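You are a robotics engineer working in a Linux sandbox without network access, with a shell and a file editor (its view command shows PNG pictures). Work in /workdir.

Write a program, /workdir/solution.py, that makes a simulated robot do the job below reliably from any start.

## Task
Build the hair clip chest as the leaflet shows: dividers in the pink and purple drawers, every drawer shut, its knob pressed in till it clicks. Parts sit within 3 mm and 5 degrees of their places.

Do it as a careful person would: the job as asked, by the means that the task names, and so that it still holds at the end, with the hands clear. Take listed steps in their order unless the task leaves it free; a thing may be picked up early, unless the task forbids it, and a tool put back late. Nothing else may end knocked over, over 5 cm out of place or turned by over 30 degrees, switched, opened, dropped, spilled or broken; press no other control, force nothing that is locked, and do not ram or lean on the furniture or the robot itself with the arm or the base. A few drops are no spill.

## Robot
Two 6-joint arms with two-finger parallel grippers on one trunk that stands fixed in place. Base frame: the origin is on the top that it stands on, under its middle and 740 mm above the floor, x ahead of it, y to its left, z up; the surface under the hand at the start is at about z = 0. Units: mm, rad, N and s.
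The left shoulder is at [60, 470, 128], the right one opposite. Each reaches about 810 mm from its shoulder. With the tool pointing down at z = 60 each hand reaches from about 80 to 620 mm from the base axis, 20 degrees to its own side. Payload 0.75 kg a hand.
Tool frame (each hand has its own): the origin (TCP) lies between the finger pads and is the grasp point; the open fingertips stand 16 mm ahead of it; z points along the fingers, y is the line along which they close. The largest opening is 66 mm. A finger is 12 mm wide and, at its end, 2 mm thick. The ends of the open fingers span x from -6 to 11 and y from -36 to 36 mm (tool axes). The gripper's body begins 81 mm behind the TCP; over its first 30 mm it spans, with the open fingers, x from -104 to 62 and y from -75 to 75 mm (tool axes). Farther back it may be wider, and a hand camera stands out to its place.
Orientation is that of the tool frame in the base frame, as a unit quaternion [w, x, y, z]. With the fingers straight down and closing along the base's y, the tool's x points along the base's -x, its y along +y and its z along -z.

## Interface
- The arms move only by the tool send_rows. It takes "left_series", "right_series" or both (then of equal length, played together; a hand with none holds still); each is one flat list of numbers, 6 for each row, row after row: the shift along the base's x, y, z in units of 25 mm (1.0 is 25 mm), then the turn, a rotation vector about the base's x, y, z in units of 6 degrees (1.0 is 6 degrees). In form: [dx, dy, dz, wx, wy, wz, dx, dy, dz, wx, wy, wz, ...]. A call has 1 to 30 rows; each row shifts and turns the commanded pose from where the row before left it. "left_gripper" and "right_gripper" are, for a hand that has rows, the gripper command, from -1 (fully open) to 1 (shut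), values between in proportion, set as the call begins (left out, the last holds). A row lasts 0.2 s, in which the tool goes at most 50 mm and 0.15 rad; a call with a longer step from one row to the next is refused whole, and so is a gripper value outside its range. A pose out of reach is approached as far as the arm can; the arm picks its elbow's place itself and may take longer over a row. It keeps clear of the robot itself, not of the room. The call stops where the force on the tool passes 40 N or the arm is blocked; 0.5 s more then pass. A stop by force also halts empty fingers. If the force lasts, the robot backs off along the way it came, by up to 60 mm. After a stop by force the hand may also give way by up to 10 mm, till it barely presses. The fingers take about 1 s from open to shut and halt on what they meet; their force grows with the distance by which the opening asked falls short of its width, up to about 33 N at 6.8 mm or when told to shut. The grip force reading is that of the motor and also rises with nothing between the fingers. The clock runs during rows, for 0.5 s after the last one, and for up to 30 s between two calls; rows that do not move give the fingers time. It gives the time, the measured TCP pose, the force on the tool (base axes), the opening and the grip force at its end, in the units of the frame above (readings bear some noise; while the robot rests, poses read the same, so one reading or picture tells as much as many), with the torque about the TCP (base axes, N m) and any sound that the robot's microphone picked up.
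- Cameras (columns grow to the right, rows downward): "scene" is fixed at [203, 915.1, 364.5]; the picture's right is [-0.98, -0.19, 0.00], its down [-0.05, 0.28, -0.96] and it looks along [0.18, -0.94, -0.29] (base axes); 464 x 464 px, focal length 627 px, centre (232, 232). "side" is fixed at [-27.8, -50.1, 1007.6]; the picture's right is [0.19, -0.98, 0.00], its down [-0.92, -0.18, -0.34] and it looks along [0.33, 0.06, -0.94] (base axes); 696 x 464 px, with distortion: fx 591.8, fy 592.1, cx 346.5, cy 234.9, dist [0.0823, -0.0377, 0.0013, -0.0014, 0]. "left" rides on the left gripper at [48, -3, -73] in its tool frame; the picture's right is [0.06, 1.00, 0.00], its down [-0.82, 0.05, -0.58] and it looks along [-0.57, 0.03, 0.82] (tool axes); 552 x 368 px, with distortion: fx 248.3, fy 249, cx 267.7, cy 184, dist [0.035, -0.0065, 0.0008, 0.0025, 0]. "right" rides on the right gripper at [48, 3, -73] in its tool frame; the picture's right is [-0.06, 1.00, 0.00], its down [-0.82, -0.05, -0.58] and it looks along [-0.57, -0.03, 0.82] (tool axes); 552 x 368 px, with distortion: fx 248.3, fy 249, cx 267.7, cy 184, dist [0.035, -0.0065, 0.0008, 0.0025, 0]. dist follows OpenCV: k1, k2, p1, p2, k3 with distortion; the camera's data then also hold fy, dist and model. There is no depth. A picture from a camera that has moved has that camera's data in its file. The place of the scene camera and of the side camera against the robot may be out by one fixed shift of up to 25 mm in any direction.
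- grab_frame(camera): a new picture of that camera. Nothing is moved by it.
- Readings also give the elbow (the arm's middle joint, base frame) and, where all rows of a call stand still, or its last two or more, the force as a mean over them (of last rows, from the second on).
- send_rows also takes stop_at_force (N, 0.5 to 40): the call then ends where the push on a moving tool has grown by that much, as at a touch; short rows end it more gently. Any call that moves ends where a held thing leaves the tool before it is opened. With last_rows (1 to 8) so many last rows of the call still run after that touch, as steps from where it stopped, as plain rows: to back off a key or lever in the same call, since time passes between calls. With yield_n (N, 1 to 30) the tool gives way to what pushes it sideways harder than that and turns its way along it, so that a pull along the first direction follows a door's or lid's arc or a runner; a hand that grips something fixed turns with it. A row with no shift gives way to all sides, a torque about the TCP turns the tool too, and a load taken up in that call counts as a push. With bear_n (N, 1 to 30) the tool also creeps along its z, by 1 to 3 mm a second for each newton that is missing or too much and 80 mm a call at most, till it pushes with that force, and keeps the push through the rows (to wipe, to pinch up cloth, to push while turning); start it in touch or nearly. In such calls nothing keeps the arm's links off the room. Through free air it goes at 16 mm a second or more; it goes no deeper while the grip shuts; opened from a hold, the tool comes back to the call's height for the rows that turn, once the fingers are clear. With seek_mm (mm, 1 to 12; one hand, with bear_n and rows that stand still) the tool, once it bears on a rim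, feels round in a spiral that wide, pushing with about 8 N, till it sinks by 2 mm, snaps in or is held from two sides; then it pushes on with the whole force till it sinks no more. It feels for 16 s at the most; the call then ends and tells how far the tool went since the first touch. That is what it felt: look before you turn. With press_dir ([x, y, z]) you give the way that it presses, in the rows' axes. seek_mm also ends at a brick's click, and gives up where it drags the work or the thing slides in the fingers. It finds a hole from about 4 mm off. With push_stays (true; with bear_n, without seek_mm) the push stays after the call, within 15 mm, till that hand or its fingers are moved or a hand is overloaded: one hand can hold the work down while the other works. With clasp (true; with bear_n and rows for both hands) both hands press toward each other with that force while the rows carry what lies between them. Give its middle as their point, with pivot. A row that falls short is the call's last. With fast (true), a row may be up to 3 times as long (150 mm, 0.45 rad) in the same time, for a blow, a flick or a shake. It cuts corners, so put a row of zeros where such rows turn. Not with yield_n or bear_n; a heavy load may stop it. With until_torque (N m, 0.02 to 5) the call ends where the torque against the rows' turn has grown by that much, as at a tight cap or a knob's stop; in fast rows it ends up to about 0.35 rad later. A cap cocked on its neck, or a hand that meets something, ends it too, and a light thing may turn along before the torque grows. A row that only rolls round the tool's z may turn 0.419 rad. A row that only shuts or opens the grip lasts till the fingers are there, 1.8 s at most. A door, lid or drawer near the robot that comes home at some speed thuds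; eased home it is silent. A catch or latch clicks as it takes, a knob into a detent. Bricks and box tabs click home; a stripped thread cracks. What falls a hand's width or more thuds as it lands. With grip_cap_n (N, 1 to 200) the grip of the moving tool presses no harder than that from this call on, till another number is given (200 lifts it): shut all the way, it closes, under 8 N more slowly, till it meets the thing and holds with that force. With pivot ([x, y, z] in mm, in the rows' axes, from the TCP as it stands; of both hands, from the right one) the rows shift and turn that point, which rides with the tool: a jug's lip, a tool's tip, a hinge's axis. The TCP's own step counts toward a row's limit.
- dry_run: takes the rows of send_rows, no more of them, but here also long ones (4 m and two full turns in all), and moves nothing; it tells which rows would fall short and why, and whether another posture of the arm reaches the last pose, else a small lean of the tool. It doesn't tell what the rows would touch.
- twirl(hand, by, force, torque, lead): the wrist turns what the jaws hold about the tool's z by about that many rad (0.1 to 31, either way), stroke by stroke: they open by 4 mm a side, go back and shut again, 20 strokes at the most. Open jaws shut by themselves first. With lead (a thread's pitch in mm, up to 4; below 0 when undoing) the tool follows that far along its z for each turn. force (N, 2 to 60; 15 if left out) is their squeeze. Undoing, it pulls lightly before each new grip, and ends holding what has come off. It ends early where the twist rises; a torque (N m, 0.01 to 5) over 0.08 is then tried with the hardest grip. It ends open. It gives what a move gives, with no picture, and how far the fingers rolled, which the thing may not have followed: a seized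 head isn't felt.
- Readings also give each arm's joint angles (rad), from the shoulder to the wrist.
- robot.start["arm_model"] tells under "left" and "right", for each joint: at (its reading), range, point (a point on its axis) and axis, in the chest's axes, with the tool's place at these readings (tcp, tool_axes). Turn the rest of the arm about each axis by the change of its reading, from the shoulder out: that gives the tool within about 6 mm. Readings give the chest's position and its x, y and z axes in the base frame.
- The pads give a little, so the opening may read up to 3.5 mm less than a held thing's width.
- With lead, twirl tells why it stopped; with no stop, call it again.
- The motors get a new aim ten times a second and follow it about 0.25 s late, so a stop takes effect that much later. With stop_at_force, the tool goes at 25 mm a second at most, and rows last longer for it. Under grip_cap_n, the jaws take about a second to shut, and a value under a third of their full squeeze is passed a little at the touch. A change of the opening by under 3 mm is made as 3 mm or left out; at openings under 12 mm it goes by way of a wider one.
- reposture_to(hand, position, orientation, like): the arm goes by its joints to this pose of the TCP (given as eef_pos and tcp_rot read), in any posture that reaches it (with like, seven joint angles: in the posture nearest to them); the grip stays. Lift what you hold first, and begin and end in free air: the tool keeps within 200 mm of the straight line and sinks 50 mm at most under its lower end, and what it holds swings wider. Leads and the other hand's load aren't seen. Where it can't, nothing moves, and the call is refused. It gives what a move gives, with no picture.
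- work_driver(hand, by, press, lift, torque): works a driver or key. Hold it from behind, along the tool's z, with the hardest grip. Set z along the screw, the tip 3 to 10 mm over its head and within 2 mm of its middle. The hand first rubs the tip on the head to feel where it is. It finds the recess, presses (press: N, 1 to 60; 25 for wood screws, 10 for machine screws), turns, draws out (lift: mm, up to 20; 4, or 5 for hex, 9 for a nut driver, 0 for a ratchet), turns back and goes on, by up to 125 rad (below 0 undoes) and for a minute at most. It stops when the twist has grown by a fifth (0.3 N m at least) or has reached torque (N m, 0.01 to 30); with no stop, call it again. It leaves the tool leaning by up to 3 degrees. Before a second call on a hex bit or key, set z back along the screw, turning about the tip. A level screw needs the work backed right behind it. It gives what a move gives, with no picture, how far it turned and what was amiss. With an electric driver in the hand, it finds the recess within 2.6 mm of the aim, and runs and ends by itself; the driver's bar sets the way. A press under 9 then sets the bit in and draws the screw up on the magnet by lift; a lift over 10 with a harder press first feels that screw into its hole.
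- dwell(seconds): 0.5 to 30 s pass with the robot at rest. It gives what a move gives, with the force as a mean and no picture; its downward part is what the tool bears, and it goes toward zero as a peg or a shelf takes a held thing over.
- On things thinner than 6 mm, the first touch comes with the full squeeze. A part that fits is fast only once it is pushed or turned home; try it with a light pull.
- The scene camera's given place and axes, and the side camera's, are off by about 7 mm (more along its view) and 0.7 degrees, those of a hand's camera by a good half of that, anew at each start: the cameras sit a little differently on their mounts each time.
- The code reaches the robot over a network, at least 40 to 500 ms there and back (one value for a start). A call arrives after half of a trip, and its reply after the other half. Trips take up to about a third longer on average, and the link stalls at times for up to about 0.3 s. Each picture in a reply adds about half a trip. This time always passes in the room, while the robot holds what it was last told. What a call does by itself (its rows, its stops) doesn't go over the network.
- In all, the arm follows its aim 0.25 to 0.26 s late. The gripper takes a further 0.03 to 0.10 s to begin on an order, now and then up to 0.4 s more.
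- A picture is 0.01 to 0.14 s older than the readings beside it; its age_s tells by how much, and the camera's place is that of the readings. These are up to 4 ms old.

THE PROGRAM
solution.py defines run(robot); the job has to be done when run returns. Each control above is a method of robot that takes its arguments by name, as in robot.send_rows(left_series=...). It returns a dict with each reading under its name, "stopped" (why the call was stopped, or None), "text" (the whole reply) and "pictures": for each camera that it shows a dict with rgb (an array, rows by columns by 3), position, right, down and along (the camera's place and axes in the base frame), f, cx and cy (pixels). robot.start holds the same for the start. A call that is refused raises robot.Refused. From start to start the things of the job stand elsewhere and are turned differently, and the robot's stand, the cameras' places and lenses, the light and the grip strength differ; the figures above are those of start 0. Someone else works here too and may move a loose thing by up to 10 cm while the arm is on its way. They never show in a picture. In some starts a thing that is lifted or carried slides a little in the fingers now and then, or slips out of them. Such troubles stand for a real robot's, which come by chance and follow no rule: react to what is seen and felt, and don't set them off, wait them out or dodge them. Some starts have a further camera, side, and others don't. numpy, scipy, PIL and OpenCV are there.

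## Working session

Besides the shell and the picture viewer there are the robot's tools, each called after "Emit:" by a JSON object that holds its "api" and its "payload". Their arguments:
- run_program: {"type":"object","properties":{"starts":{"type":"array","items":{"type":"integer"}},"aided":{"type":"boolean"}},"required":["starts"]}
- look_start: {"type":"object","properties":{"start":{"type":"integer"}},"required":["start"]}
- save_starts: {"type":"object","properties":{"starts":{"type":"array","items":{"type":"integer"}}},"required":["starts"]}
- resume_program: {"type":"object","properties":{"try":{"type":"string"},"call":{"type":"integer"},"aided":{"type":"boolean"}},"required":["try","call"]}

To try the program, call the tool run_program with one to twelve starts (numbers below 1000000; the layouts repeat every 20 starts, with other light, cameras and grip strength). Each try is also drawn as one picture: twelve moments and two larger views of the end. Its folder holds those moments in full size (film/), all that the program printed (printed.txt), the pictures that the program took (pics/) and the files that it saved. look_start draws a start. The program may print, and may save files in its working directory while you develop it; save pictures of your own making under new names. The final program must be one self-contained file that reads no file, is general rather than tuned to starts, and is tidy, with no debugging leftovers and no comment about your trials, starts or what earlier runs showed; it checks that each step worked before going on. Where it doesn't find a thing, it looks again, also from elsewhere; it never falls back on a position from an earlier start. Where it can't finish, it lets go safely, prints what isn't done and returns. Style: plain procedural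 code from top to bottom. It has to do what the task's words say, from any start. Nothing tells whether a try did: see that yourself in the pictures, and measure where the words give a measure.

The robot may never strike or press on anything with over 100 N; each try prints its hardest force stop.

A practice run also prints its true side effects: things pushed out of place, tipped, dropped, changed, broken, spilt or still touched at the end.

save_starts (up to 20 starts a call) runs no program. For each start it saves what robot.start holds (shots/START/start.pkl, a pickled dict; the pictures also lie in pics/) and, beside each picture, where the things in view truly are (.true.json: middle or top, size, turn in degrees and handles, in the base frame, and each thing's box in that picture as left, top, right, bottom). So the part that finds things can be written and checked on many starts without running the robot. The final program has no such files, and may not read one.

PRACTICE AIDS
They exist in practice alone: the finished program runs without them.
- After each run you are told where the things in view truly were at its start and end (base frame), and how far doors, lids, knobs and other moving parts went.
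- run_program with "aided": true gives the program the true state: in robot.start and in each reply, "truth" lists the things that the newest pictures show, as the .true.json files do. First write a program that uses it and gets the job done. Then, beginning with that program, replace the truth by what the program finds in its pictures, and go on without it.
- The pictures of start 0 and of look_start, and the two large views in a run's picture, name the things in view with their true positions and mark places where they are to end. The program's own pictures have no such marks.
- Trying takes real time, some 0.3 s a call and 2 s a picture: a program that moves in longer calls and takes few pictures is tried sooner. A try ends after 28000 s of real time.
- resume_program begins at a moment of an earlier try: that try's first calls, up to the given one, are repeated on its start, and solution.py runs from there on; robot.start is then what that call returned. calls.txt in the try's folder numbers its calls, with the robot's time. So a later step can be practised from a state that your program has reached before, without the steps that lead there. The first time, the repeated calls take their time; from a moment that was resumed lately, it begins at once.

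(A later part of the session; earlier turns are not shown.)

Emit:
{"api": "run_program", "payload": {"starts": [270,271,272,273,274,275,276,277,278,279,280,281]}}

```text
start 270: the program ran to its end; ended at 1440 s after 709 calls; force stops 0; side effects: none; picture: runs/079_start270/film.png
truly, at the start (base frame, mm): clip chest base middle [390.0, -69.0, 32.0], turned -167.0 degrees; chest tier middle [307.0, 285.0, 27.0], turned -90.0 degrees; chest tier middle [439.0, 285.0, 27.0], turned -90.0 degrees; chest top middle [454.0, 128.0, 22.0], turned -90.0 degrees; purple chest drawer middle [439.0, -347.0, 21.0], turned -90.0 degrees; white drawer divider middle [366.0, 183.0, 19.0], turned 0.0 degrees; purple chest drawer middle [319.0, -261.0, 21.0], turned -90.0 degrees; white drawer divider middle [366.0, 148.0, 19.0], turned 0.0 degrees; green chest drawer middle [318.0, -433.0, 21.0], turned -90.0 degrees; green chest drawer middle [439.0, -261.0, 21.0], turned -90.0 degrees; pink chest drawer middle [319.0, -347.0, 21.0], turned -90.0 degrees; white drawer divider middle [366.0, 113.0, 19.0], turned 0.0 degrees; pink chest drawer middle [438.0, -433.0, 21.0], turned -90.0 degrees; white drawer divider middle [366.0, 78.0, 19.0], turned 0.0 degrees; drawer knob middle [275.0, 170.0, 16.0], turned 90.0 degrees; drawer knob middle [275.0, 130.0, 16.0], turned 90.0 degrees
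truly, at the end (base frame, mm): clip chest base middle [335.0, -55.0, 32.0], turned -107.0 degrees; chest tier middle [335.0, -55.0, 80.0], turned -107.0 degrees; chest tier middle [335.0, -55.0, 119.0], turned -106.0 degrees; chest top middle [335.0, -55.0, 153.0], turned -106.0 degrees; purple chest drawer middle [323.0, -85.0, 39.0], turned -107.0 degrees; white drawer divider middle [327.0, -86.0, 118.0], turned 74.0 degrees; purple chest drawer middle [341.0, -24.0, 39.0], turned -106.0 degrees; white drawer divider middle [345.0, -25.0, 118.0], turned -107.0 degrees; green chest drawer middle [324.0, -84.0, 78.0], turned -106.0 degrees; green chest drawer middle [342.0, -24.0, 78.0], turned -106.0 degrees; pink chest drawer middle [342.0, -24.0, 117.0], turned -107.0 degrees; white drawer divider middle [327.0, -85.0, 40.0], turned 73.0 degrees; pink chest drawer middle [324.0, -85.0, 117.0], turned -106.0 degrees; white drawer divider middle [344.0, -25.0, 40.0], turned -106.0 degrees; drawer knob middle [292.0, -9.0, 117.0], turned -107.0 degrees; drawer knob middle [274.0, -70.0, 78.0], turned 74.0 degrees

start 271: the program ran to its end; ended at 1450 s after 686 calls; force stops 0; side effects: none; picture: runs/079_start271/film.png
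truly, at the start (base frame, mm): clip chest base middle [338.0, 28.0, 32.0], turned -96.0 degrees; chest tier middle [257.0, 385.0, 27.0], turned -90.0 degrees; chest tier middle [389.0, 385.0, 27.0], turned -90.0 degrees; chest top middle [404.0, 228.0, 22.0], turned -90.0 degrees; purple chest drawer middle [381.0, -268.0, 21.0], turned -87.0 degrees; white drawer divider middle [316.0, 283.0, 19.0], turned 0.0 degrees; purple chest drawer middle [256.0, -188.0, 21.0], turned -87.0 degrees; white drawer divider middle [316.0, 248.0, 19.0], turned 0.0 degrees; green chest drawer middle [266.0, -360.0, 21.0], turned -87.0 degrees; green chest drawer middle [376.0, -182.0, 21.0], turned -87.0 degrees; pink chest drawer middle [261.0, -274.0, 21.0], turned -87.0 degrees; white drawer divider middle [316.0, 213.0, 19.0], turned 0.0 degrees; pink chest drawer middle [385.0, -353.0, 21.0], turned -87.0 degrees; white drawer divider middle [316.0, 178.0, 19.0], turned 0.0 degrees; drawer knob middle [225.0, 270.0, 16.0], turned 90.0 degrees; drawer knob middle [225.0, 230.0, 16.0], turned 90.0 degrees
truly, at the end (base frame, mm): clip chest base middle [343.0, -4.0, 32.0], turned -91.0 degrees; chest tier middle [343.0, -3.0, 119.0], turned -91.0 degrees; chest tier middle [343.0, -4.0, 80.0], turned -91.0 degrees; chest top middle [343.0, -3.0, 153.0], turned -91.0 degrees; purple chest drawer middle [340.0, -35.0, 39.0], turned -91.0 degrees; white drawer divider middle [343.0, -34.0, 118.0], turned 88.0 degrees; purple chest drawer middle [341.0, 28.0, 39.0], turned -91.0 degrees; white drawer divider middle [344.0, 28.0, 118.0], turned 89.0 degrees; green chest drawer middle [341.0, -35.0, 78.0], turned -91.0 degrees; green chest drawer middle [341.0, 28.0, 78.0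], turned -91.0 degrees; pink chest drawer middle [342.0, 29.0, 117.0], turned -91.0 degrees; white drawer divider middle [343.0, -35.0, 40.0], turned -91.0 degrees; pink chest drawer middle [340.0, -35.0, 117.0], turned -91.0 degrees; white drawer divider middle [344.0, 28.0, 40.0], turned -91.0 degrees; drawer knob middle [290.0, 30.0, 117.0], turned 89.0 degrees; drawer knob middle [289.0, 28.0, 78.0], turned -91.0 degrees

start 272: the program ran to its end; ended at 1459 s after 739 calls; force stops 0; side effects: none; picture: runs/079_start272/film.png
truly, at the start (base frame, mm): clip chest base middle [410.0, 34.0, 32.0], turned -172.0 degrees; chest tier middle [307.0, 385.0, 27.0], turned -90.0 degrees; chest tier middle [439.0, 385.0, 27.0], turned -90.0 degrees; chest top middle [454.0, 228.0, 22.0], turned -90.0 degrees; purple chest drawer middle [423.0, -250.0, 21.0], turned -89.0 degrees; white drawer divider middle [366.0, 283.0, 19.0], turned 0.0 degrees; purple chest drawer middle [302.0, -166.0, 21.0], turned -89.0 degrees; white drawer divider middle [366.0, 248.0, 19.0], turned 0.0 degrees; green chest drawer middle [304.0, -338.0, 21.0], turned -89.0 degrees; green chest drawer middle [422.0, -164.0, 21.0], turned -89.0 degrees; pink chest drawer middle [303.0, -252.0, 21.0], turned -89.0 degrees; white drawer divider middle [366.0, 213.0, 19.0], turned 0.0 degrees; pink chest drawer middle [424.0, -336.0, 21.0], turned -89.0 degrees; white drawer divider middle [366.0, 178.0, 19.0], turned 0.0 degrees; drawer knob middle [275.0, 270.0, 16.0], turned 90.0 degrees; drawer knob middle [275.0, 230.0, 16.0], turned 90.0 degrees
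truly, at the end (base frame, mm): clip chest base middle [352.0, 2.0, 32.0], turned -90.0 degrees; chest tier middle [352.0, 2.0, 80.0], turned -90.0 degrees; chest tier middle [353.0, 2.0, 119.0], turned -90.0 degrees; chest top middle [352.0, 3.0, 153.0], turned -90.0 degrees; purple chest drawer middle [350.0, -30.0, 39.0], turned -90.0 degrees; white drawer divider middle [353.0, -29.0, 118.0], turned 90.0 degrees; purple chest drawer middle [350.0, 33.0, 39.0], turned -90.0 degrees; white drawer divider middle [353.0, 34.0, 118.0], turned 90.0 degrees; green chest drawer middle [350.0, -29.0, 78.0], turned -90.0 degrees; green chest drawer middle [350.0, 34.0, 78.0], turned -90.0 degrees; pink chest drawer middle [350.0, 34.0, 117.0], turned -90.0 degrees; white drawer divider middle [353.0, -30.0, 40.0], turned 90.0 degrees; pink chest drawer middle [350.0, -29.0, 117.0], turned -90.0 degrees; white drawer divider middle [353.0, 34.0, 40.0], turned -89.0 degrees; drawer knob middle [298.0, -29.0, 117.0], turned 90.0 degrees; drawer knob middle [298.0, 34.0, 78.0], turned 90.0 degrees
Trouble: divider 2 can't be lined up
Trouble: green 2 is not where it was
Trouble: stopped in row 7 (right hand): the held thing left the tool; the commanded pose is now the measured one

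start 273: the program ran to its end; ended at 1857 s after 924 calls; force stops 0; side effects: none; picture: runs/079_start273/film.png
truly, at the start (base frame, mm): clip chest base middle [372.0, 16.0, 32.0], turned 148.0 degrees; chest tier middle [307.0, 385.0, 27.0], turned -90.0 degrees; chest tier middle [439.0, 385.0, 27.0], turned -90.0 degrees; chest top middle [454.0, 228.0, 22.0], turned -90.0 degrees; purple chest drawer middle [423.0, -262.0, 21.0], turned -91.0 degrees; white drawer divider middle [366.0, 283.0, 19.0], turned 0.0 degrees; purple chest drawer middle [305.0, -173.0, 21.0], turned -91.0 degrees; white drawer divider middle [366.0, 248.0, 19.0], turned 0.0 degrees; green chest drawer middle [301.0, -345.0, 21.0], turned -91.0 degrees; green chest drawer middle [425.0, -176.0, 21.0], turned -91.0 degrees; pink chest drawer middle [303.0, -259.0, 21.0], turned -91.0 degrees; white drawer divider middle [366.0, 213.0, 19.0], turned 0.0 degrees; pink chest drawer middle [421.0, -348.0, 21.0], turned -91.0 degrees; white drawer divider middle [366.0, 178.0, 19.0], turned 0.0 degrees; drawer knob middle [275.0, 270.0, 16.0], turned 90.0 degrees; drawer knob middle [275.0, 230.0, 16.0], turned 90.0 degrees
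truly, at the end (base frame, mm): clip chest base middle [346.0, 0.0, 32.0], turned -89.0 degrees; chest tier middle [346.0, 0.0, 80.0], turned -89.0 degrees; chest tier middle [346.0, 0.0, 119.0], turned -89.0 degrees; chest top middle [346.0, -1.0, 153.0], turned -89.0 degrees; purple chest drawer middle [343.0, -32.0, 39.0], turned -89.0 degrees; purple chest drawer middle [342.0, 32.0, 39.0], turned -89.0 degrees; green chest drawer middle [345.0, -32.0, 78.0], turned -89.0 degrees; green chest drawer middle [344.0, 31.0, 78.0], turned -89.0 degrees; pink chest drawer middle [344.0, 31.0, 117.0], turned -89.0 degrees; white drawer divider middle [347.0, -31.0, 40.0], turned 91.0 degrees; pink chest drawer middle [345.0, -32.0, 117.0], turned -89.0 degrees; white drawer divider middle [346.0, 32.0, 40.0], turned 91.0 degrees; drawer knob middle [275.0, 270.0, 16.0], turned 90.0 degrees; drawer knob middle [275.0, 230.0, 16.0], turned 90.0 degrees; drawer knob middle [275.0, 190.0, 16.0], turned 90.0 degrees; drawer knob middle [313.0, 270.0, 16.0], turned 90.0 degrees
Trouble: green 2 is not where it was
Trouble: stopped in row 25 (left hand): the held thing left the tool; the commanded pose is now the measured one
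Trouble: no loose top part is to be seen
Trouble: no loose top part is to be seen
Trouble: no loose top part is to be seen
Trouble: no loose top part is to be seen
Not done: top, knobs

start 274: the program ran to its end; ended at 1430 s after 651 calls; force stops 0; side effects: none; picture: runs/079_start274/film.png
truly, at the start (base frame, mm): clip chest base middle [371.0, 3.0, 32.0], turned 179.0 degrees; chest tier middle [307.0, 335.0, 27.0], turned -90.0 degrees; chest tier middle [439.0, 335.0, 27.0], turned -90.0 degrees; chest top middle [454.0, 178.0, 22.0], turned -90.0 degrees; purple chest drawer middle [437.0, -298.0, 21.0], turned -91.0 degrees; white drawer divider middle [366.0, 233.0, 19.0], turned 0.0 degrees; purple chest drawer middle [318.0, -211.0, 21.0], turned -91.0 degrees; white drawer divider middle [366.0, 198.0, 19.0], turned 0.0 degrees; green chest drawer middle [316.0, -383.0, 21.0], turned -91.0 degrees; green chest drawer middle [438.0, -212.0, 21.0], turned -91.0 degrees; pink chest drawer middle [317.0, -297.0, 21.0], turned -91.0 degrees; white drawer divider middle [366.0, 163.0, 19.0], turned 0.0 degrees; pink chest drawer middle [436.0, -384.0, 21.0], turned -91.0 degrees; white drawer divider middle [366.0, 128.0, 19.0], turned 0.0 degrees; drawer knob middle [275.0, 220.0, 16.0], turned 90.0 degrees; drawer knob middle [275.0, 180.0, 16.0], turned 90.0 degrees
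truly, at the end (base frame, mm): clip chest base middle [346.0, 1.0, 32.0], turned -91.0 degrees; chest tier middle [346.0, 1.0, 80.0], turned -91.0 degrees; chest tier middle [346.0, 1.0, 119.0], turned -91.0 degrees; chest top middle [346.0, 1.0, 153.0], turned -90.0 degrees; purple chest drawer middle [343.0, -30.0, 39.0], turned -91.0 degrees; white drawer divider middle [347.0, -30.0, 118.0], turned 90.0 degrees; purple chest drawer middle [344.0, 33.0, 39.0], turned -91.0 degrees; white drawer divider middle [348.0, 33.0, 118.0], turned 90.0 degrees; green chest drawer middle [343.0, -30.0, 78.0], turned -91.0 degrees; green chest drawer middle [344.0, 33.0, 78.0], turned -91.0 degrees; pink chest drawer middle [344.0, 33.0, 117.0], turned -90.0 degrees; white drawer divider middle [347.0, 33.0, 40.0], turned -91.0 degrees; pink chest drawer middle [344.0, -30.0, 117.0], turned -90.0 degrees; white drawer divider middle [346.0, -30.0, 40.0], turned 89.0 degrees; drawer knob middle [292.0, -30.0, 117.0], turned 90.0 degrees; drawer knob middle [291.0, -30.0, 78.0], turned 89.0 degrees

start 275: the program ran to its end; ended at 1562 s after 717 calls; force stops 0; side effects: none; picture: runs/079_start275/film.png
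truly, at the start (base frame, mm): clip chest base middle [375.0, 14.0, 32.0], turned -23.0 degrees; chest tier middle [307.0, 385.0, 27.0], turned -90.0 degrees; chest tier middle [439.0, 385.0, 27.0], turned -90.0 degrees; chest top middle [454.0, 228.0, 22.0], turned -90.0 degrees; purple chest drawer middle [425.0, -235.0, 21.0], turned -91.0 degrees; white drawer divider middle [366.0, 283.0, 19.0], turned 0.0 degrees; purple chest drawer middle [307.0, -147.0, 21.0], turned -91.0 degrees; white drawer divider middle [366.0, 248.0, 19.0], turned 0.0 degrees; green chest drawer middle [304.0, -319.0, 21.0], turned -91.0 degrees; green chest drawer middle [427.0, -149.0, 21.0], turned -91.0 degrees; pink chest drawer middle [305.0, -233.0, 21.0], turned -91.0 degrees; white drawer divider middle [366.0, 213.0, 19.0], turned 0.0 degrees; pink chest drawer middle [424.0, -321.0, 21.0], turned -91.0 degrees; white drawer divider middle [366.0, 178.0, 19.0], turned 0.0 degrees; drawer knob middle [275.0, 270.0, 16.0], turned 90.0 degrees; drawer knob middle [275.0, 230.0, 16.0], turned 90.0 degrees
truly, at the end (base frame, mm): clip chest base middle [348.0, -2.0, 32.0], turned -90.0 degrees; chest tier middle [348.0, -2.0, 80.0], turned -90.0 degrees; chest tier middle [349.0, -1.0, 119.0], turned -90.0 degrees; chest top middle [349.0, -1.0, 153.0], turned -90.0 degrees; purple chest drawer middle [346.0, -33.0, 39.0], turned -90.0 degrees; purple chest drawer middle [345.0, 30.0, 39.0], turned -90.0 degrees; white drawer divider middle [349.0, 30.0, 118.0], turned -90.0 degrees; green chest drawer middle [346.0, -33.0, 78.0], turned -89.0 degrees; green chest drawer middle [346.0, 30.0, 78.0], turned -90.0 degrees; pink chest drawer middle [346.0, 30.0, 117.0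], turned -90.0 degrees; white drawer divider middle [349.0, -34.0, 40.0], turned 90.0 degrees; pink chest drawer middle [346.0, -33.0, 117.0], turned -90.0 degrees; white drawer divider middle [348.0, 30.0, 40.0], turned -90.0 degrees; drawer knob middle [294.0, 30.0, 117.0], turned -90.0 degrees; drawer knob middle [294.0, 30.0, 78.0], turned -90.0 degrees; drawer knob middle [294.0, -34.0, 39.0], turned -90.0 degrees

start 276: the program ran to its end; ended at 1347 s after 677 calls; force stops 0; side effects: none; picture: runs/079_start276/film.png
truly, at the start (base frame, mm): clip chest base middle [407.0, 51.0, 32.0], turned -2.0 degrees; chest tier middle [307.0, 385.0, 27.0], turned -90.0 degrees; chest tier middle [439.0, 385.0, 27.0], turned -90.0 degrees; chest top middle [454.0, 228.0, 22.0], turned -90.0 degrees; purple chest drawer middle [432.0, -260.0, 21.0], turned -91.0 degrees; white drawer divider middle [366.0, 283.0, 19.0], turned 0.0 degrees; purple chest drawer middle [313.0, -173.0, 21.0], turned -91.0 degrees; white drawer divider middle [366.0, 248.0, 19.0], turned 0.0 degrees; green chest drawer middle [311.0, -345.0, 21.0], turned -91.0 degrees; green chest drawer middle [433.0, -174.0, 21.0], turned -91.0 degrees; pink chest drawer middle [312.0, -259.0, 21.0], turned -91.0 degrees; white drawer divider middle [366.0, 213.0, 19.0], turned 0.0 degrees; pink chest drawer middle [431.0, -346.0, 21.0], turned -91.0 degrees; white drawer divider middle [366.0, 178.0, 19.0], turned 0.0 degrees; drawer knob middle [275.0, 270.0, 16.0], turned 90.0 degrees; drawer knob middle [275.0, 230.0, 16.0], turned 90.0 degrees
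truly, at the end (base frame, mm): clip chest base middle [336.0, -1.0, 32.0], turned -89.0 degrees; chest tier middle [337.0, -1.0, 80.0], turned -89.0 degrees; chest tier middle [337.0, -1.0, 119.0], turned -89.0 degrees; chest top middle [338.0, 0.0, 153.0], turned -89.0 degrees; purple chest drawer middle [335.0, -33.0, 39.0], turned -89.0 degrees; white drawer divider middle [338.0, -32.0, 118.0], turned 91.0 degrees; purple chest drawer middle [334.0, 30.0, 39.0], turned -89.0 degrees; white drawer divider middle [337.0, 32.0, 118.0], turned 91.0 degrees; green chest drawer middle [335.0, -33.0, 78.0], turned -89.0 degrees; green chest drawer middle [334.0, 31.0, 78.0], turned -89.0 degrees; pink chest drawer middle [335.0, 31.0, 117.0], turned -89.0 degrees; white drawer divider middle [337.0, -33.0, 40.0], turned 91.0 degrees; pink chest drawer middle [335.0, -32.0, 117.0], turned -89.0 degrees; white drawer divider middle [337.0, 31.0, 40.0], turned -89.0 degrees; drawer knob middle [283.0, -33.0, 117.0], turned 91.0 degrees; drawer knob middle [283.0, -33.0, 78.0], turned -89.0 degrees

start 277: the program ran to its end; ended at 1419 s after 743 calls; force stops 0; side effects: none; picture: runs/079_start277/film.png
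truly, at the start (base frame, mm): clip chest base middle [402.0, -74.0, 32.0], turned -100.0 degrees; chest tier middle [307.0, 285.0, 27.0], turned -90.0 degrees; chest tier middle [439.0, 285.0, 27.0], turned -90.0 degrees; chest top middle [454.0, 128.0, 22.0], turned -90.0 degrees; purple chest drawer middle [430.0, -373.0, 21.0], turned -89.0 degrees; white drawer divider middle [366.0, 183.0, 19.0], turned 0.0 degrees; purple chest drawer middle [308.0, -290.0, 21.0], turned -89.0 degrees; white drawer divider middle [366.0, 148.0, 19.0], turned 0.0 degrees; green chest drawer middle [312.0, -461.0, 21.0], turned -89.0 degrees; green chest drawer middle [428.0, -287.0, 21.0], turned -89.0 degrees; pink chest drawer middle [310.0, -376.0, 21.0], turned -89.0 degrees; white drawer divider middle [366.0, 113.0, 19.0], turned 0.0 degrees; pink chest drawer middle [432.0, -459.0, 21.0], turned -89.0 degrees; white drawer divider middle [366.0, 78.0, 19.0], turned 0.0 degrees; drawer knob middle [275.0, 170.0, 16.0], turned 90.0 degrees; drawer knob middle [275.0, 130.0, 16.0], turned 90.0 degrees
truly, at the end (base frame, mm): clip chest base middle [329.0, -57.0, 32.0], turned -106.0 degrees; chest tier middle [329.0, -57.0, 80.0], turned -106.0 degrees; chest tier middle [330.0, -57.0, 119.0], turned -106.0 degrees; chest top middle [329.0, -57.0, 153.0], turned -106.0 degrees; purple chest drawer middle [318.0, -87.0, 39.0], turned -107.0 degrees; white drawer divider middle [321.0, -87.0, 118.0], turned 74.0 degrees; purple chest drawer middle [336.0, -26.0, 39.0], turned -106.0 degrees; white drawer divider middle [339.0, -27.0, 118.0], turned -106.0 degrees; green chest drawer middle [318.0, -86.0, 78.0], turned -106.0 degrees; green chest drawer middle [336.0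, -26.0, 78.0], turned -106.0 degrees; pink chest drawer middle [336.0, -26.0, 117.0], turned -106.0 degrees; white drawer divider middle [321.0, -87.0, 40.0], turned 73.0 degrees; pink chest drawer middle [318.0, -87.0, 117.0], turned -106.0 degrees; white drawer divider middle [339.0, -27.0, 40.0], turned 74.0 degrees; drawer knob middle [268.0, -72.0, 117.0], turned -106.0 degrees; drawer knob middle [268.0, -71.0, 78.0], turned -106.0 degrees
Trouble: base is not where it was

start 278: the program ran to its end; ended at 1297 s after 686 calls; force stops 0; side effects: none; picture: runs/079_start278/film.png
truly, at the start (base frame, mm): clip chest base middle [360.0, 8.0, 32.0], turned -154.0 degrees; chest tier middle [307.0, 385.0, 27.0], turned -90.0 degrees; chest tier middle [439.0, 385.0, 27.0], turned -90.0 degrees; chest top middle [454.0, 228.0, 22.0], turned -90.0 degrees; purple chest drawer middle [431.0, -245.0, 21.0], turned -86.0 degrees; white drawer divider middle [366.0, 283.0, 19.0], turned 0.0 degrees; purple chest drawer middle [304.0, -169.0, 21.0], turned -86.0 degrees; white drawer divider middle [366.0, 248.0, 19.0], turned 0.0 degrees; green chest drawer middle [318.0, -340.0, 21.0], turned -86.0 degrees; green chest drawer middle [424.0, -159.0, 21.0], turned -86.0 degrees; pink chest drawer middle [311.0, -254.0, 21.0], turned -86.0 degrees; white drawer divider middle [366.0, 213.0, 19.0], turned 0.0 degrees; pink chest drawer middle [437.0, -331.0, 21.0], turned -86.0 degrees; white drawer divider middle [366.0, 178.0, 19.0], turned 0.0 degrees; drawer knob middle [275.0, 270.0, 16.0], turned 90.0 degrees; drawer knob middle [275.0, 230.0, 16.0], turned 90.0 degrees
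truly, at the end (base frame, mm): clip chest base middle [344.0, 1.0, 32.0], turned -90.0 degrees; chest tier middle [344.0, 1.0, 80.0], turned -90.0 degrees; chest tier middle [345.0, 1.0, 119.0], turned -90.0 degrees; chest top middle [345.0, 1.0, 153.0], turned -90.0 degrees; purple chest drawer middle [341.0, -31.0, 39.0], turned -90.0 degrees; purple chest drawer middle [341.0, 32.0, 39.0], turned -90.0 degrees; green chest drawer middle [342.0, -30.0, 78.0], turned -90.0 degrees; green chest drawer middle [342.0, 33.0, 78.0], turned -90.0 degrees; pink chest drawer middle [342.0, 33.0, 117.0], turned -89.0 degrees; white drawer divider middle [345.0, 33.0, 118.0], turned 91.0 degrees; pink chest drawer middle [343.0, -30.0, 117.0], turned -90.0 degrees; white drawer divider middle [345.0, -30.0, 40.0], turned 90.0 degrees; drawer knob middle [291.0, -30.0, 117.0], turned -90.0 degrees; drawer knob middle [290.0, -31.0, 78.0], turned 91.0 degrees; drawer knob middle [290.0, -31.0, 39.0], turned -90.0 degrees; drawer knob middle [290.0, 32.0, 117.0], turned 91.0 degrees
Trouble: base is not where it was

start 279: the program ran to its end; ended at 2188 s after 949 calls; force stops 0; side effects: none; picture: runs/079_start279/film.png
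truly, at the start (base frame, mm): clip chest base middle [398.0, 28.0, 32.0], turned -96.0 degrees; chest tier middle [307.0, 385.0, 27.0], turned -90.0 degrees; chest tier middle [439.0, 385.0, 27.0], turned -90.0 degrees; chest top middle [454.0, 228.0, 22.0], turned -90.0 degrees; purple chest drawer middle [434.0, -237.0, 21.0], turned -88.0 degrees; white drawer divider middle [366.0, 283.0, 19.0], turned 0.0 degrees; purple chest drawer middle [312.0, -155.0, 21.0], turned -88.0 degrees; white drawer divider middle [366.0, 248.0, 19.0], turned 0.0 degrees; green chest drawer middle [317.0, -326.0, 21.0], turned -88.0 degrees; green chest drawer middle [432.0, -151.0, 21.0], turned -88.0 degrees; pink chest drawer middle [314.0, -241.0, 21.0], turned -88.0 degrees; white drawer divider middle [366.0, 213.0, 19.0], turned 0.0 degrees; pink chest drawer middle [437.0, -323.0, 21.0], turned -88.0 degrees; white drawer divider middle [366.0, 178.0, 19.0], turned 0.0 degrees; drawer knob middle [275.0, 270.0, 16.0], turned 90.0 degrees; drawer knob middle [275.0, 230.0, 16.0], turned 90.0 degrees
truly, at the end (base frame, mm): clip chest base middle [354.0, 4.0, 32.0], turned -90.0 degrees; chest tier middle [354.0, 4.0, 80.0], turned -90.0 degrees; chest tier middle [354.0, 4.0, 119.0], turned -90.0 degrees; chest top middle [350.0, 5.0, 159.0], turned -90.0 degrees; purple chest drawer middle [350.0, -27.0, 39.0], turned -90.0 degrees; white drawer divider middle [354.0, -27.0, 118.0], turned -90.0 degrees; purple chest drawer middle [351.0, 36.0, 39.0], turned -90.0 degrees; green chest drawer middle [352.0, -27.0, 78.0], turned -90.0 degrees; green chest drawer middle [352.0, 36.0, 78.0], turned -90.0 degrees; pink chest drawer middle [350.0, 35.0, 117.0], turned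 -90.0 degrees; pink chest drawer middle [352.0, -27.0, 117.0], turned -90.0 degrees; drawer knob middle [275.0, 269.0, 16.0], turned 90.0 degrees; drawer knob middle [275.0, 229.0, 16.0], turned 90.0 degrees; drawer knob middle [275.0, 189.0, 16.0], turned 90.0 degrees; drawer knob middle [313.0, 269.0, 16.0], turned 90.0 degrees; drawer knob middle [313.0, 229.0, 16.0], turned 90.0 degrees
Trouble: stopped in row 6 (right hand): the held thing left the tool; the commanded pose is now the measured one
Trouble: stopped in row 5 (left hand): the held thing left the tool; the commanded pose is now the measured one
Trouble: no loose top part is to be seen
Trouble: no loose top part is to be seen
Trouble: no loose top part is to be seen
Trouble: no loose top part is to be seen
Not done: top, knobs

start 280: the program ran to its end; ended at 1636 s after 719 calls; force stops 0; side effects: none; picture: runs/079_start280/film.png
truly, at the start (base frame, mm): clip chest base middle [416.0, 26.0, 32.0], turned 11.0 degrees; chest tier middle [307.0, 385.0, 27.0], turned -90.0 degrees; chest tier middle [439.0, 385.0, 27.0], turned -90.0 degrees; chest top middle [454.0, 228.0, 22.0], turned -90.0 degrees; purple chest drawer middle [428.0, -230.0, 21.0], turned -90.0 degrees; white drawer divider middle [366.0, 283.0, 19.0], turned 0.0 degrees; purple chest drawer middle [308.0, -144.0, 21.0], turned -90.0 degrees; white drawer divider middle [366.0, 248.0, 19.0], turned 0.0 degrees; green chest drawer middle [308.0, -316.0, 21.0], turned -90.0 degrees; green chest drawer middle [428.0, -144.0, 21.0], turned -90.0 degrees; pink chest drawer middle [308.0, -230.0, 21.0], turned -90.0 degrees; white drawer divider middle [366.0, 213.0, 19.0], turned 0.0 degrees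; pink chest drawer middle [428.0, -316.0, 21.0], turned -90.0 degrees; white drawer divider middle [366.0, 178.0, 19.0], turned 0.0 degrees; drawer knob middle [275.0, 270.0, 16.0], turned 90.0 degrees; drawer knob middle [275.0, 230.0, 16.0], turned 90.0 degrees
truly, at the end (base frame, mm): clip chest base middle [347.0, -4.0, 32.0], turned -90.0 degrees; chest tier middle [347.0, -3.0, 80.0], turned -90.0 degrees; chest tier middle [347.0, -3.0, 119.0], turned -90.0 degrees; chest top middle [347.0, -3.0, 153.0], turned -90.0 degrees; purple chest drawer middle [345.0, -35.0, 39.0], turned -90.0 degrees; white drawer divider middle [348.0, -35.0, 118.0], turned -89.0 degrees; purple chest drawer middle [345.0, 28.0, 39.0], turned -90.0 degrees; white drawer divider middle [348.0, 29.0, 118.0], turned -90.0 degrees; green chest drawer middle [345.0, -35.0, 78.0], turned -90.0 degrees; green chest drawer middle [344.0, 28.0, 78.0], turned -90.0 degrees; pink chest drawer middle [345.0, 29.0, 117.0], turned -90.0 degrees; white drawer divider middle [349.0, -35.0, 40.0], turned -90.0 degrees; pink chest drawer middle [345.0, -35.0, 117.0], turned -89.0 degrees; white drawer divider middle [348.0, 28.0, 40.0], turned -90.0 degrees; drawer knob middle [293.0, -35.0, 117.0], turned 91.0 degrees; drawer knob middle [292.0, 29.0, 78.0], turned 90.0 degrees

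start 281: the program ran to its end; ended at 1911 s after 939 calls; force stops 2, the hardest at 44 N; side effects: none; picture: runs/079_start281/film.png
truly, at the start (base frame, mm): clip chest base middle [383.0, 27.0, 32.0], turned -76.0 degrees; chest tier middle [307.0, 385.0, 27.0], turned -90.0 degrees; chest tier middle [439.0, 385.0, 27.0], turned -90.0 degrees; chest top middle [454.0, 228.0, 22.0], turned -90.0 degrees; purple chest drawer middle [431.0, -226.0, 21.0], turned -89.0 degrees; white drawer divider middle [366.0, 283.0, 19.0], turned 0.0 degrees; purple chest drawer middle [309.0, -142.0, 21.0], turned -89.0 degrees; white drawer divider middle [366.0, 248.0, 19.0], turned 0.0 degrees; green chest drawer middle [312.0, -314.0, 21.0], turned -89.0 degrees; green chest drawer middle [429.0, -140.0, 21.0], turned -89.0 degrees; pink chest drawer middle [311.0, -228.0, 21.0], turned -89.0 degrees; white drawer divider middle [366.0, 213.0, 19.0], turned 0.0 degrees; pink chest drawer middle [432.0, -312.0, 21.0], turned -89.0 degrees; white drawer divider middle [366.0, 178.0, 19.0], turned 0.0 degrees; drawer knob middle [275.0, 270.0, 16.0], turned 90.0 degrees; drawer knob middle [275.0, 230.0, 16.0], turned 90.0 degrees
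truly, at the end (base frame, mm): clip chest base middle [348.0, 0.0, 32.0], turned -90.0 degrees; chest tier middle [349.0, 0.0, 80.0], turned -90.0 degrees; chest tier middle [349.0, 0.0, 119.0], turned -90.0 degrees; chest top middle [349.0, 0.0, 153.0], turned -90.0 degrees; purple chest drawer middle [346.0, -32.0, 39.0], turned -89.0 degrees; white drawer divider middle [334.0, -32.0, 118.0], turned -91.0 degrees; purple chest drawer middle [346.0, 32.0, 39.0], turned -90.0 degrees; white drawer divider middle [350.0, 31.0, 118.0], turned -90.0 degrees; green chest drawer middle [347.0, -32.0, 78.0], turned -89.0 degrees; green chest drawer middle [346.0, 32.0, 78.0], turned -89.0 degrees; pink chest drawer middle [347.0, 32.0, 117.0], turned -90.0 degrees; white drawer divider middle [349.0, -31.0, 40.0], turned 90.0 degrees; pink chest drawer middle [331.0, -32.0, 117.0], turned -91.0 degrees; white drawer divider middle [349.0, 32.0, 40.0], turned 91.0 degrees; drawer knob middle [294.0, 31.0, 39.0], turned 90.0 degrees; drawer knob middle [294.0, 31.0, 78.0], turned -89.0 degrees
Trouble: stopped in row 9 (left hand): the held thing left the tool; the commanded pose is now the measured one
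Trouble: stopped in row 5 (right hand): the held thing left the tool; the commanded pose is now the measured one
Trouble: knob 1 has fallen out
Trouble: stopped in row 20 (left hand): the force on the tool passed its limit at 44 N (the readings are from after the stop); the commanded pose is now the measured one
Trouble: the arm fell short
Trouble: stopped in row 8 (right hand): the force on the tool passed its limit at 40 N (the readings are from after the stop); the commanded pose is now the measured one
Trouble: the arm fell short
Trouble: a pose on the way is out of reach
Trouble: knob 6 is not in its hole
Not done: knobs
```

```bash
cd /workdir; cat dev/pics.py; for s in 273 279 281; do echo $s; ls runs/079_start$s/pics/*.png | sed 's/.*\///;s/.png//;s/_left/l/;s/_right/r/' | sort -n | tail -n +95 | tr '\n' ' '; echo; grep -n -E 'dwell' runs/079_start$s/calls.txt | cut -d: -f2 | tr '\n' ';'; echo; done
```

```text
import sys,cv2,numpy as np,glob
d=glob.glob('/workdir/runs/%s*'%sys.argv[1])[0]
ims=[]
for n in sys.argv[2:]:
    f=glob.glob('%s/pics/%03d_*.png'%(d,int(n)))[0]
    a=cv2.imread(f).astype(float);a=np.clip(255*(a/np.percentile(a,99.5))**.8,0,255).astype(np.uint8)
    cv2.putText(a,f.split('/')[-1],(5,15),0,.5,(0,255,255),1);ims.append(a)
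ims+=[ims[0]*0]*(len(ims)%2)
cv2.imwrite('/workdir/v/a.jpg',np.vstack([np.hstack(ims[i:i+2]) for i in range(0,len(ims),2)]))
273
378r 380r 389r 392r 398r 401r 407r 412l 414l 417l 425l 427l 436l 443l 447l 450l 452l 455l 465l 467l 471l 476l 480l 483l 485l 488l 495r 505l 507l 509l 512r 515r 517r 520l 522l 524l 527r 529r 531r 534l 536l 538l 542r 544r 546r 549l 551l 553l 556r 558r 560r 563l 566l 568l 571r 573r 575r 578l 580l 582l 585r 587r 589r 593l 595l 597l 600r 602r 604r 607l 609l 611l 614r 616r 618r 622l 624l 626l 633r 635r 637r 640l 642l 644l 647r 649r 651r 655l 657l 659l 662r 664r 666r 669l 671l 673l 676r 678r 680r 684l 686l 688l 691r 693r 695r 698l 700l 702l 705r 707r 709r 712l 714l 716l 720r 722r 724r 727l 729l 731l 734r 736r 738r 741l 743l 745l 752r 755r 757r 760l 762l 764l 767r 769r 771r 774l 776l 778l 781r 783r 785r 788l 790l 793l 796r 798r 800r 803l 805l 807l 810r 812r 814r 817l 819l 821l 824r 826r 828r 832l 834l 836l 839r 841r 843r 846l 848l 850l 853r 855r 857r 860l 862l 864l 871r 874r 876r 879l 881l 883l 886r 888r 890r 893l 895l 897l 900r 902r 904r 907l 909l 911l 914r 917r 919r 922l 924l 926l 929r 931r 933r 936l 938l 940l 943r 945r 947r 950l 952l 954l 957r 959r 961r 965l 967l 969l 972r 974r 976r 979l 981l 983l 
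447 873.0 s dwell;
279
406r 408r 410r 412r 418r 420r 430r 433r 439r 443l 446l 449l 455l 457l 460l 464l 468l 472l 474l 477l 484l 486l 490l 496l 501l 504l 506l 509l 518r 520l 521r 532l 534l 536l 539r 541r 543r 546l 548l 551l 554r 556r 558r 561l 563l 565l 568r 570r 572r 576l 578l 580l 583r 585r 587r 590l 592l 594l 597r 599r 601r 605l 607l 609l 612r 614r 616r 619l 621l 623l 626r 628r 631r 634l 636l 638l 641r 643r 645r 648l 650l 652l 659r 662r 664r 667l 669l 671l 674r 676r 678r 681l 683l 685l 688r 690r 692r 696l 698l 700l 703r 705r 707r 710l 712l 714l 717r 719r 721r 724l 727l 729l 732r 734r 736r 739l 741l 743l 746r 748r 750r 753l 755l 757l 761r 763r 765r 768l 770l 772l 779r 781r 783r 786l 788l 790l 793r 795r 797r 801l 803l 805l 808r 810r 812r 815l 817l 819l 822r 824r 826r 829l 831l 833l 836r 839r 841r 844l 846l 848l 851r 853r 855r 858l 860l 862l 865r 867r 869r 872l 874l 876l 880r 882r 884r 887l 889l 891l 898r 900r 902r 905l 907l 909l 912r 914r 916r 919l 921l 924l 927r 929r 931r 934l 936l 938l 941r 943r 945r 948l 950l 952l 955r 957r 959r 962l 964l 966l 970r 972r 974r 977l 979l 981l 984r 986r 988r 991l 993l 995l 998r 1000r 1002r 1005l 1007l 1009l 
219 497.5 s dwell;472 1042.4 s dwell;
281
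385r 387r 389r 403r 405r 407r 410r 416r 418r 423r 426r 433r 437l 439l 442l 449l 452l 458l 464l 468l 471l 473l 476l 485l 487l 493l 499l 503l 506l 508l 512l 519r 521l 522r 524r 532r 535r 540r 547l 550l 553l 562l 564l 577l 582l 585l 586l 589l 601l 603l 629l 662l 666l 675l 677l 680l 681l 684l 699r 707l 724r 734l 736l 739l 740l 744l 754r 762l 764l 776l 782l 785l 788l 795l 797l 812l 817l 820l 823l 832l 834l 846l 854l 866r 877r 886l 898r 907l 910l 911l 914l 931r 942l 944l 947l 948l 951l 959r 967l 969l 992l 
183 371.9 s dwell;352 692.5 s dwell;652 1254.7 s dwell;856 1715.7 s dwell;928 1875.0 s dwell;
```

View /workdir/runs/079_start273/film.png

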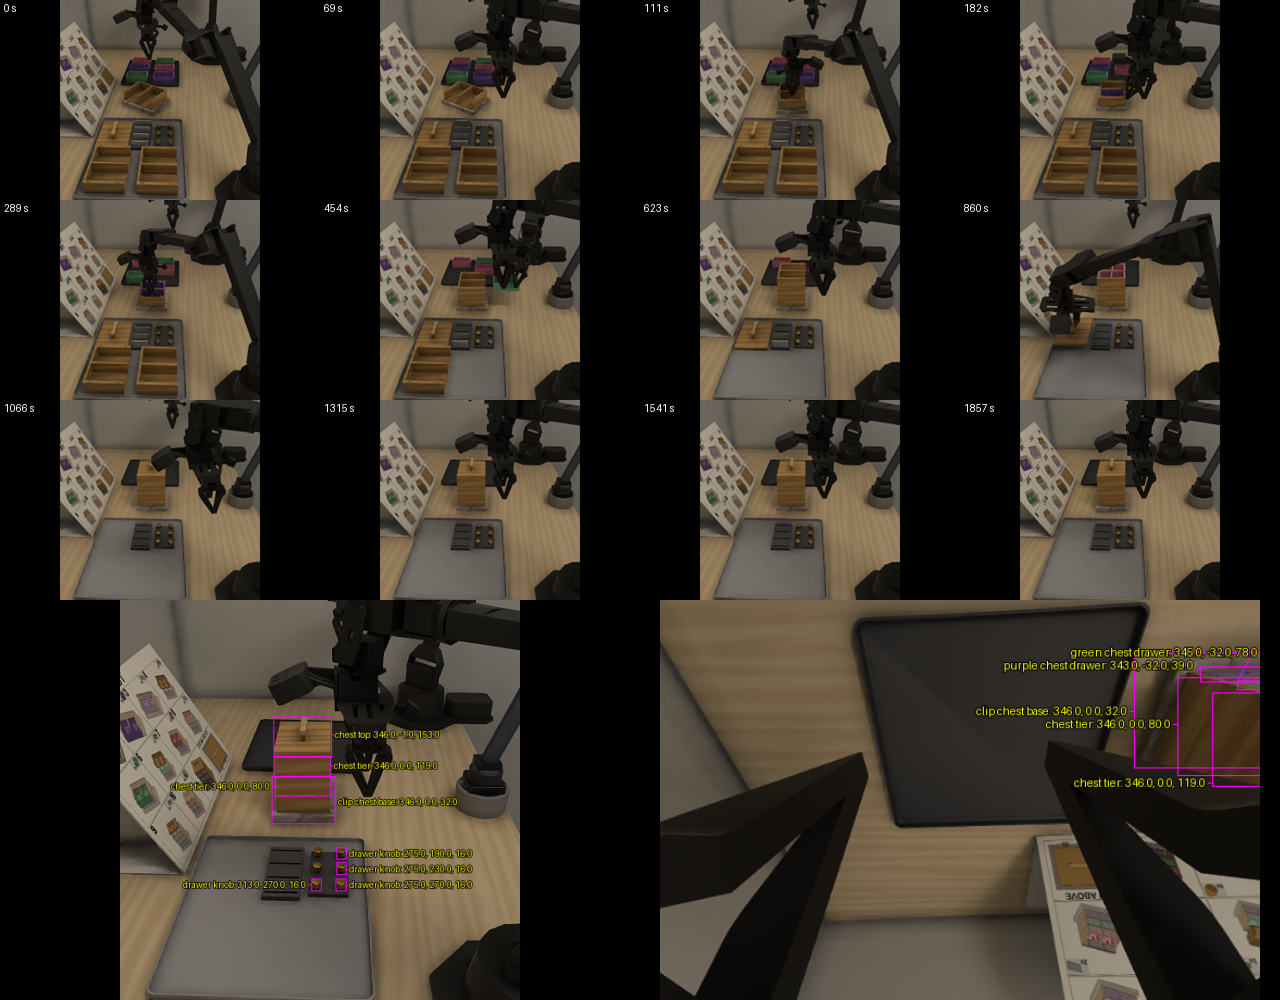

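```bash
cd /workdir; python3 - <<'EOF'
import cv2,numpy as np,glob
def sheet(d,ns,out,cols=4):
    ims=[]
    for n in ns:
        f=glob.glob('runs/%s/pics/%03d_*.png'%(d,n))[0]
        a=cv2.imread(f).astype(float);a=np.clip(255*(a/np.percentile(a,99.5))**.8,0,255).astype(np.uint8)
        a=cv2.resize(a,(450,300),interpolation=cv2.INTER_AREA);cv2.putText(a,f.split('/')[-1],(5,15),0,.5,(0,255,255),1);ims.append(a)
    ims+=[ims[0]*0]*(-len(ims)%cols)
    cv2.imwrite(out,np.vstack([np.hstack(ims[i:i+cols]) for i in range(0,len(ims),cols)]))
sheet('079_start281',[601,603,629,662,666,675,677,680,684,699,707,724,734,736,740,744],'v/a.jpg')
sheet('079_start281',[832,834,846,854,866,877,886,898,907,910,914,931,942,944,967,992],'v/b.jpg')
EOF
```

```text
(no output)
```

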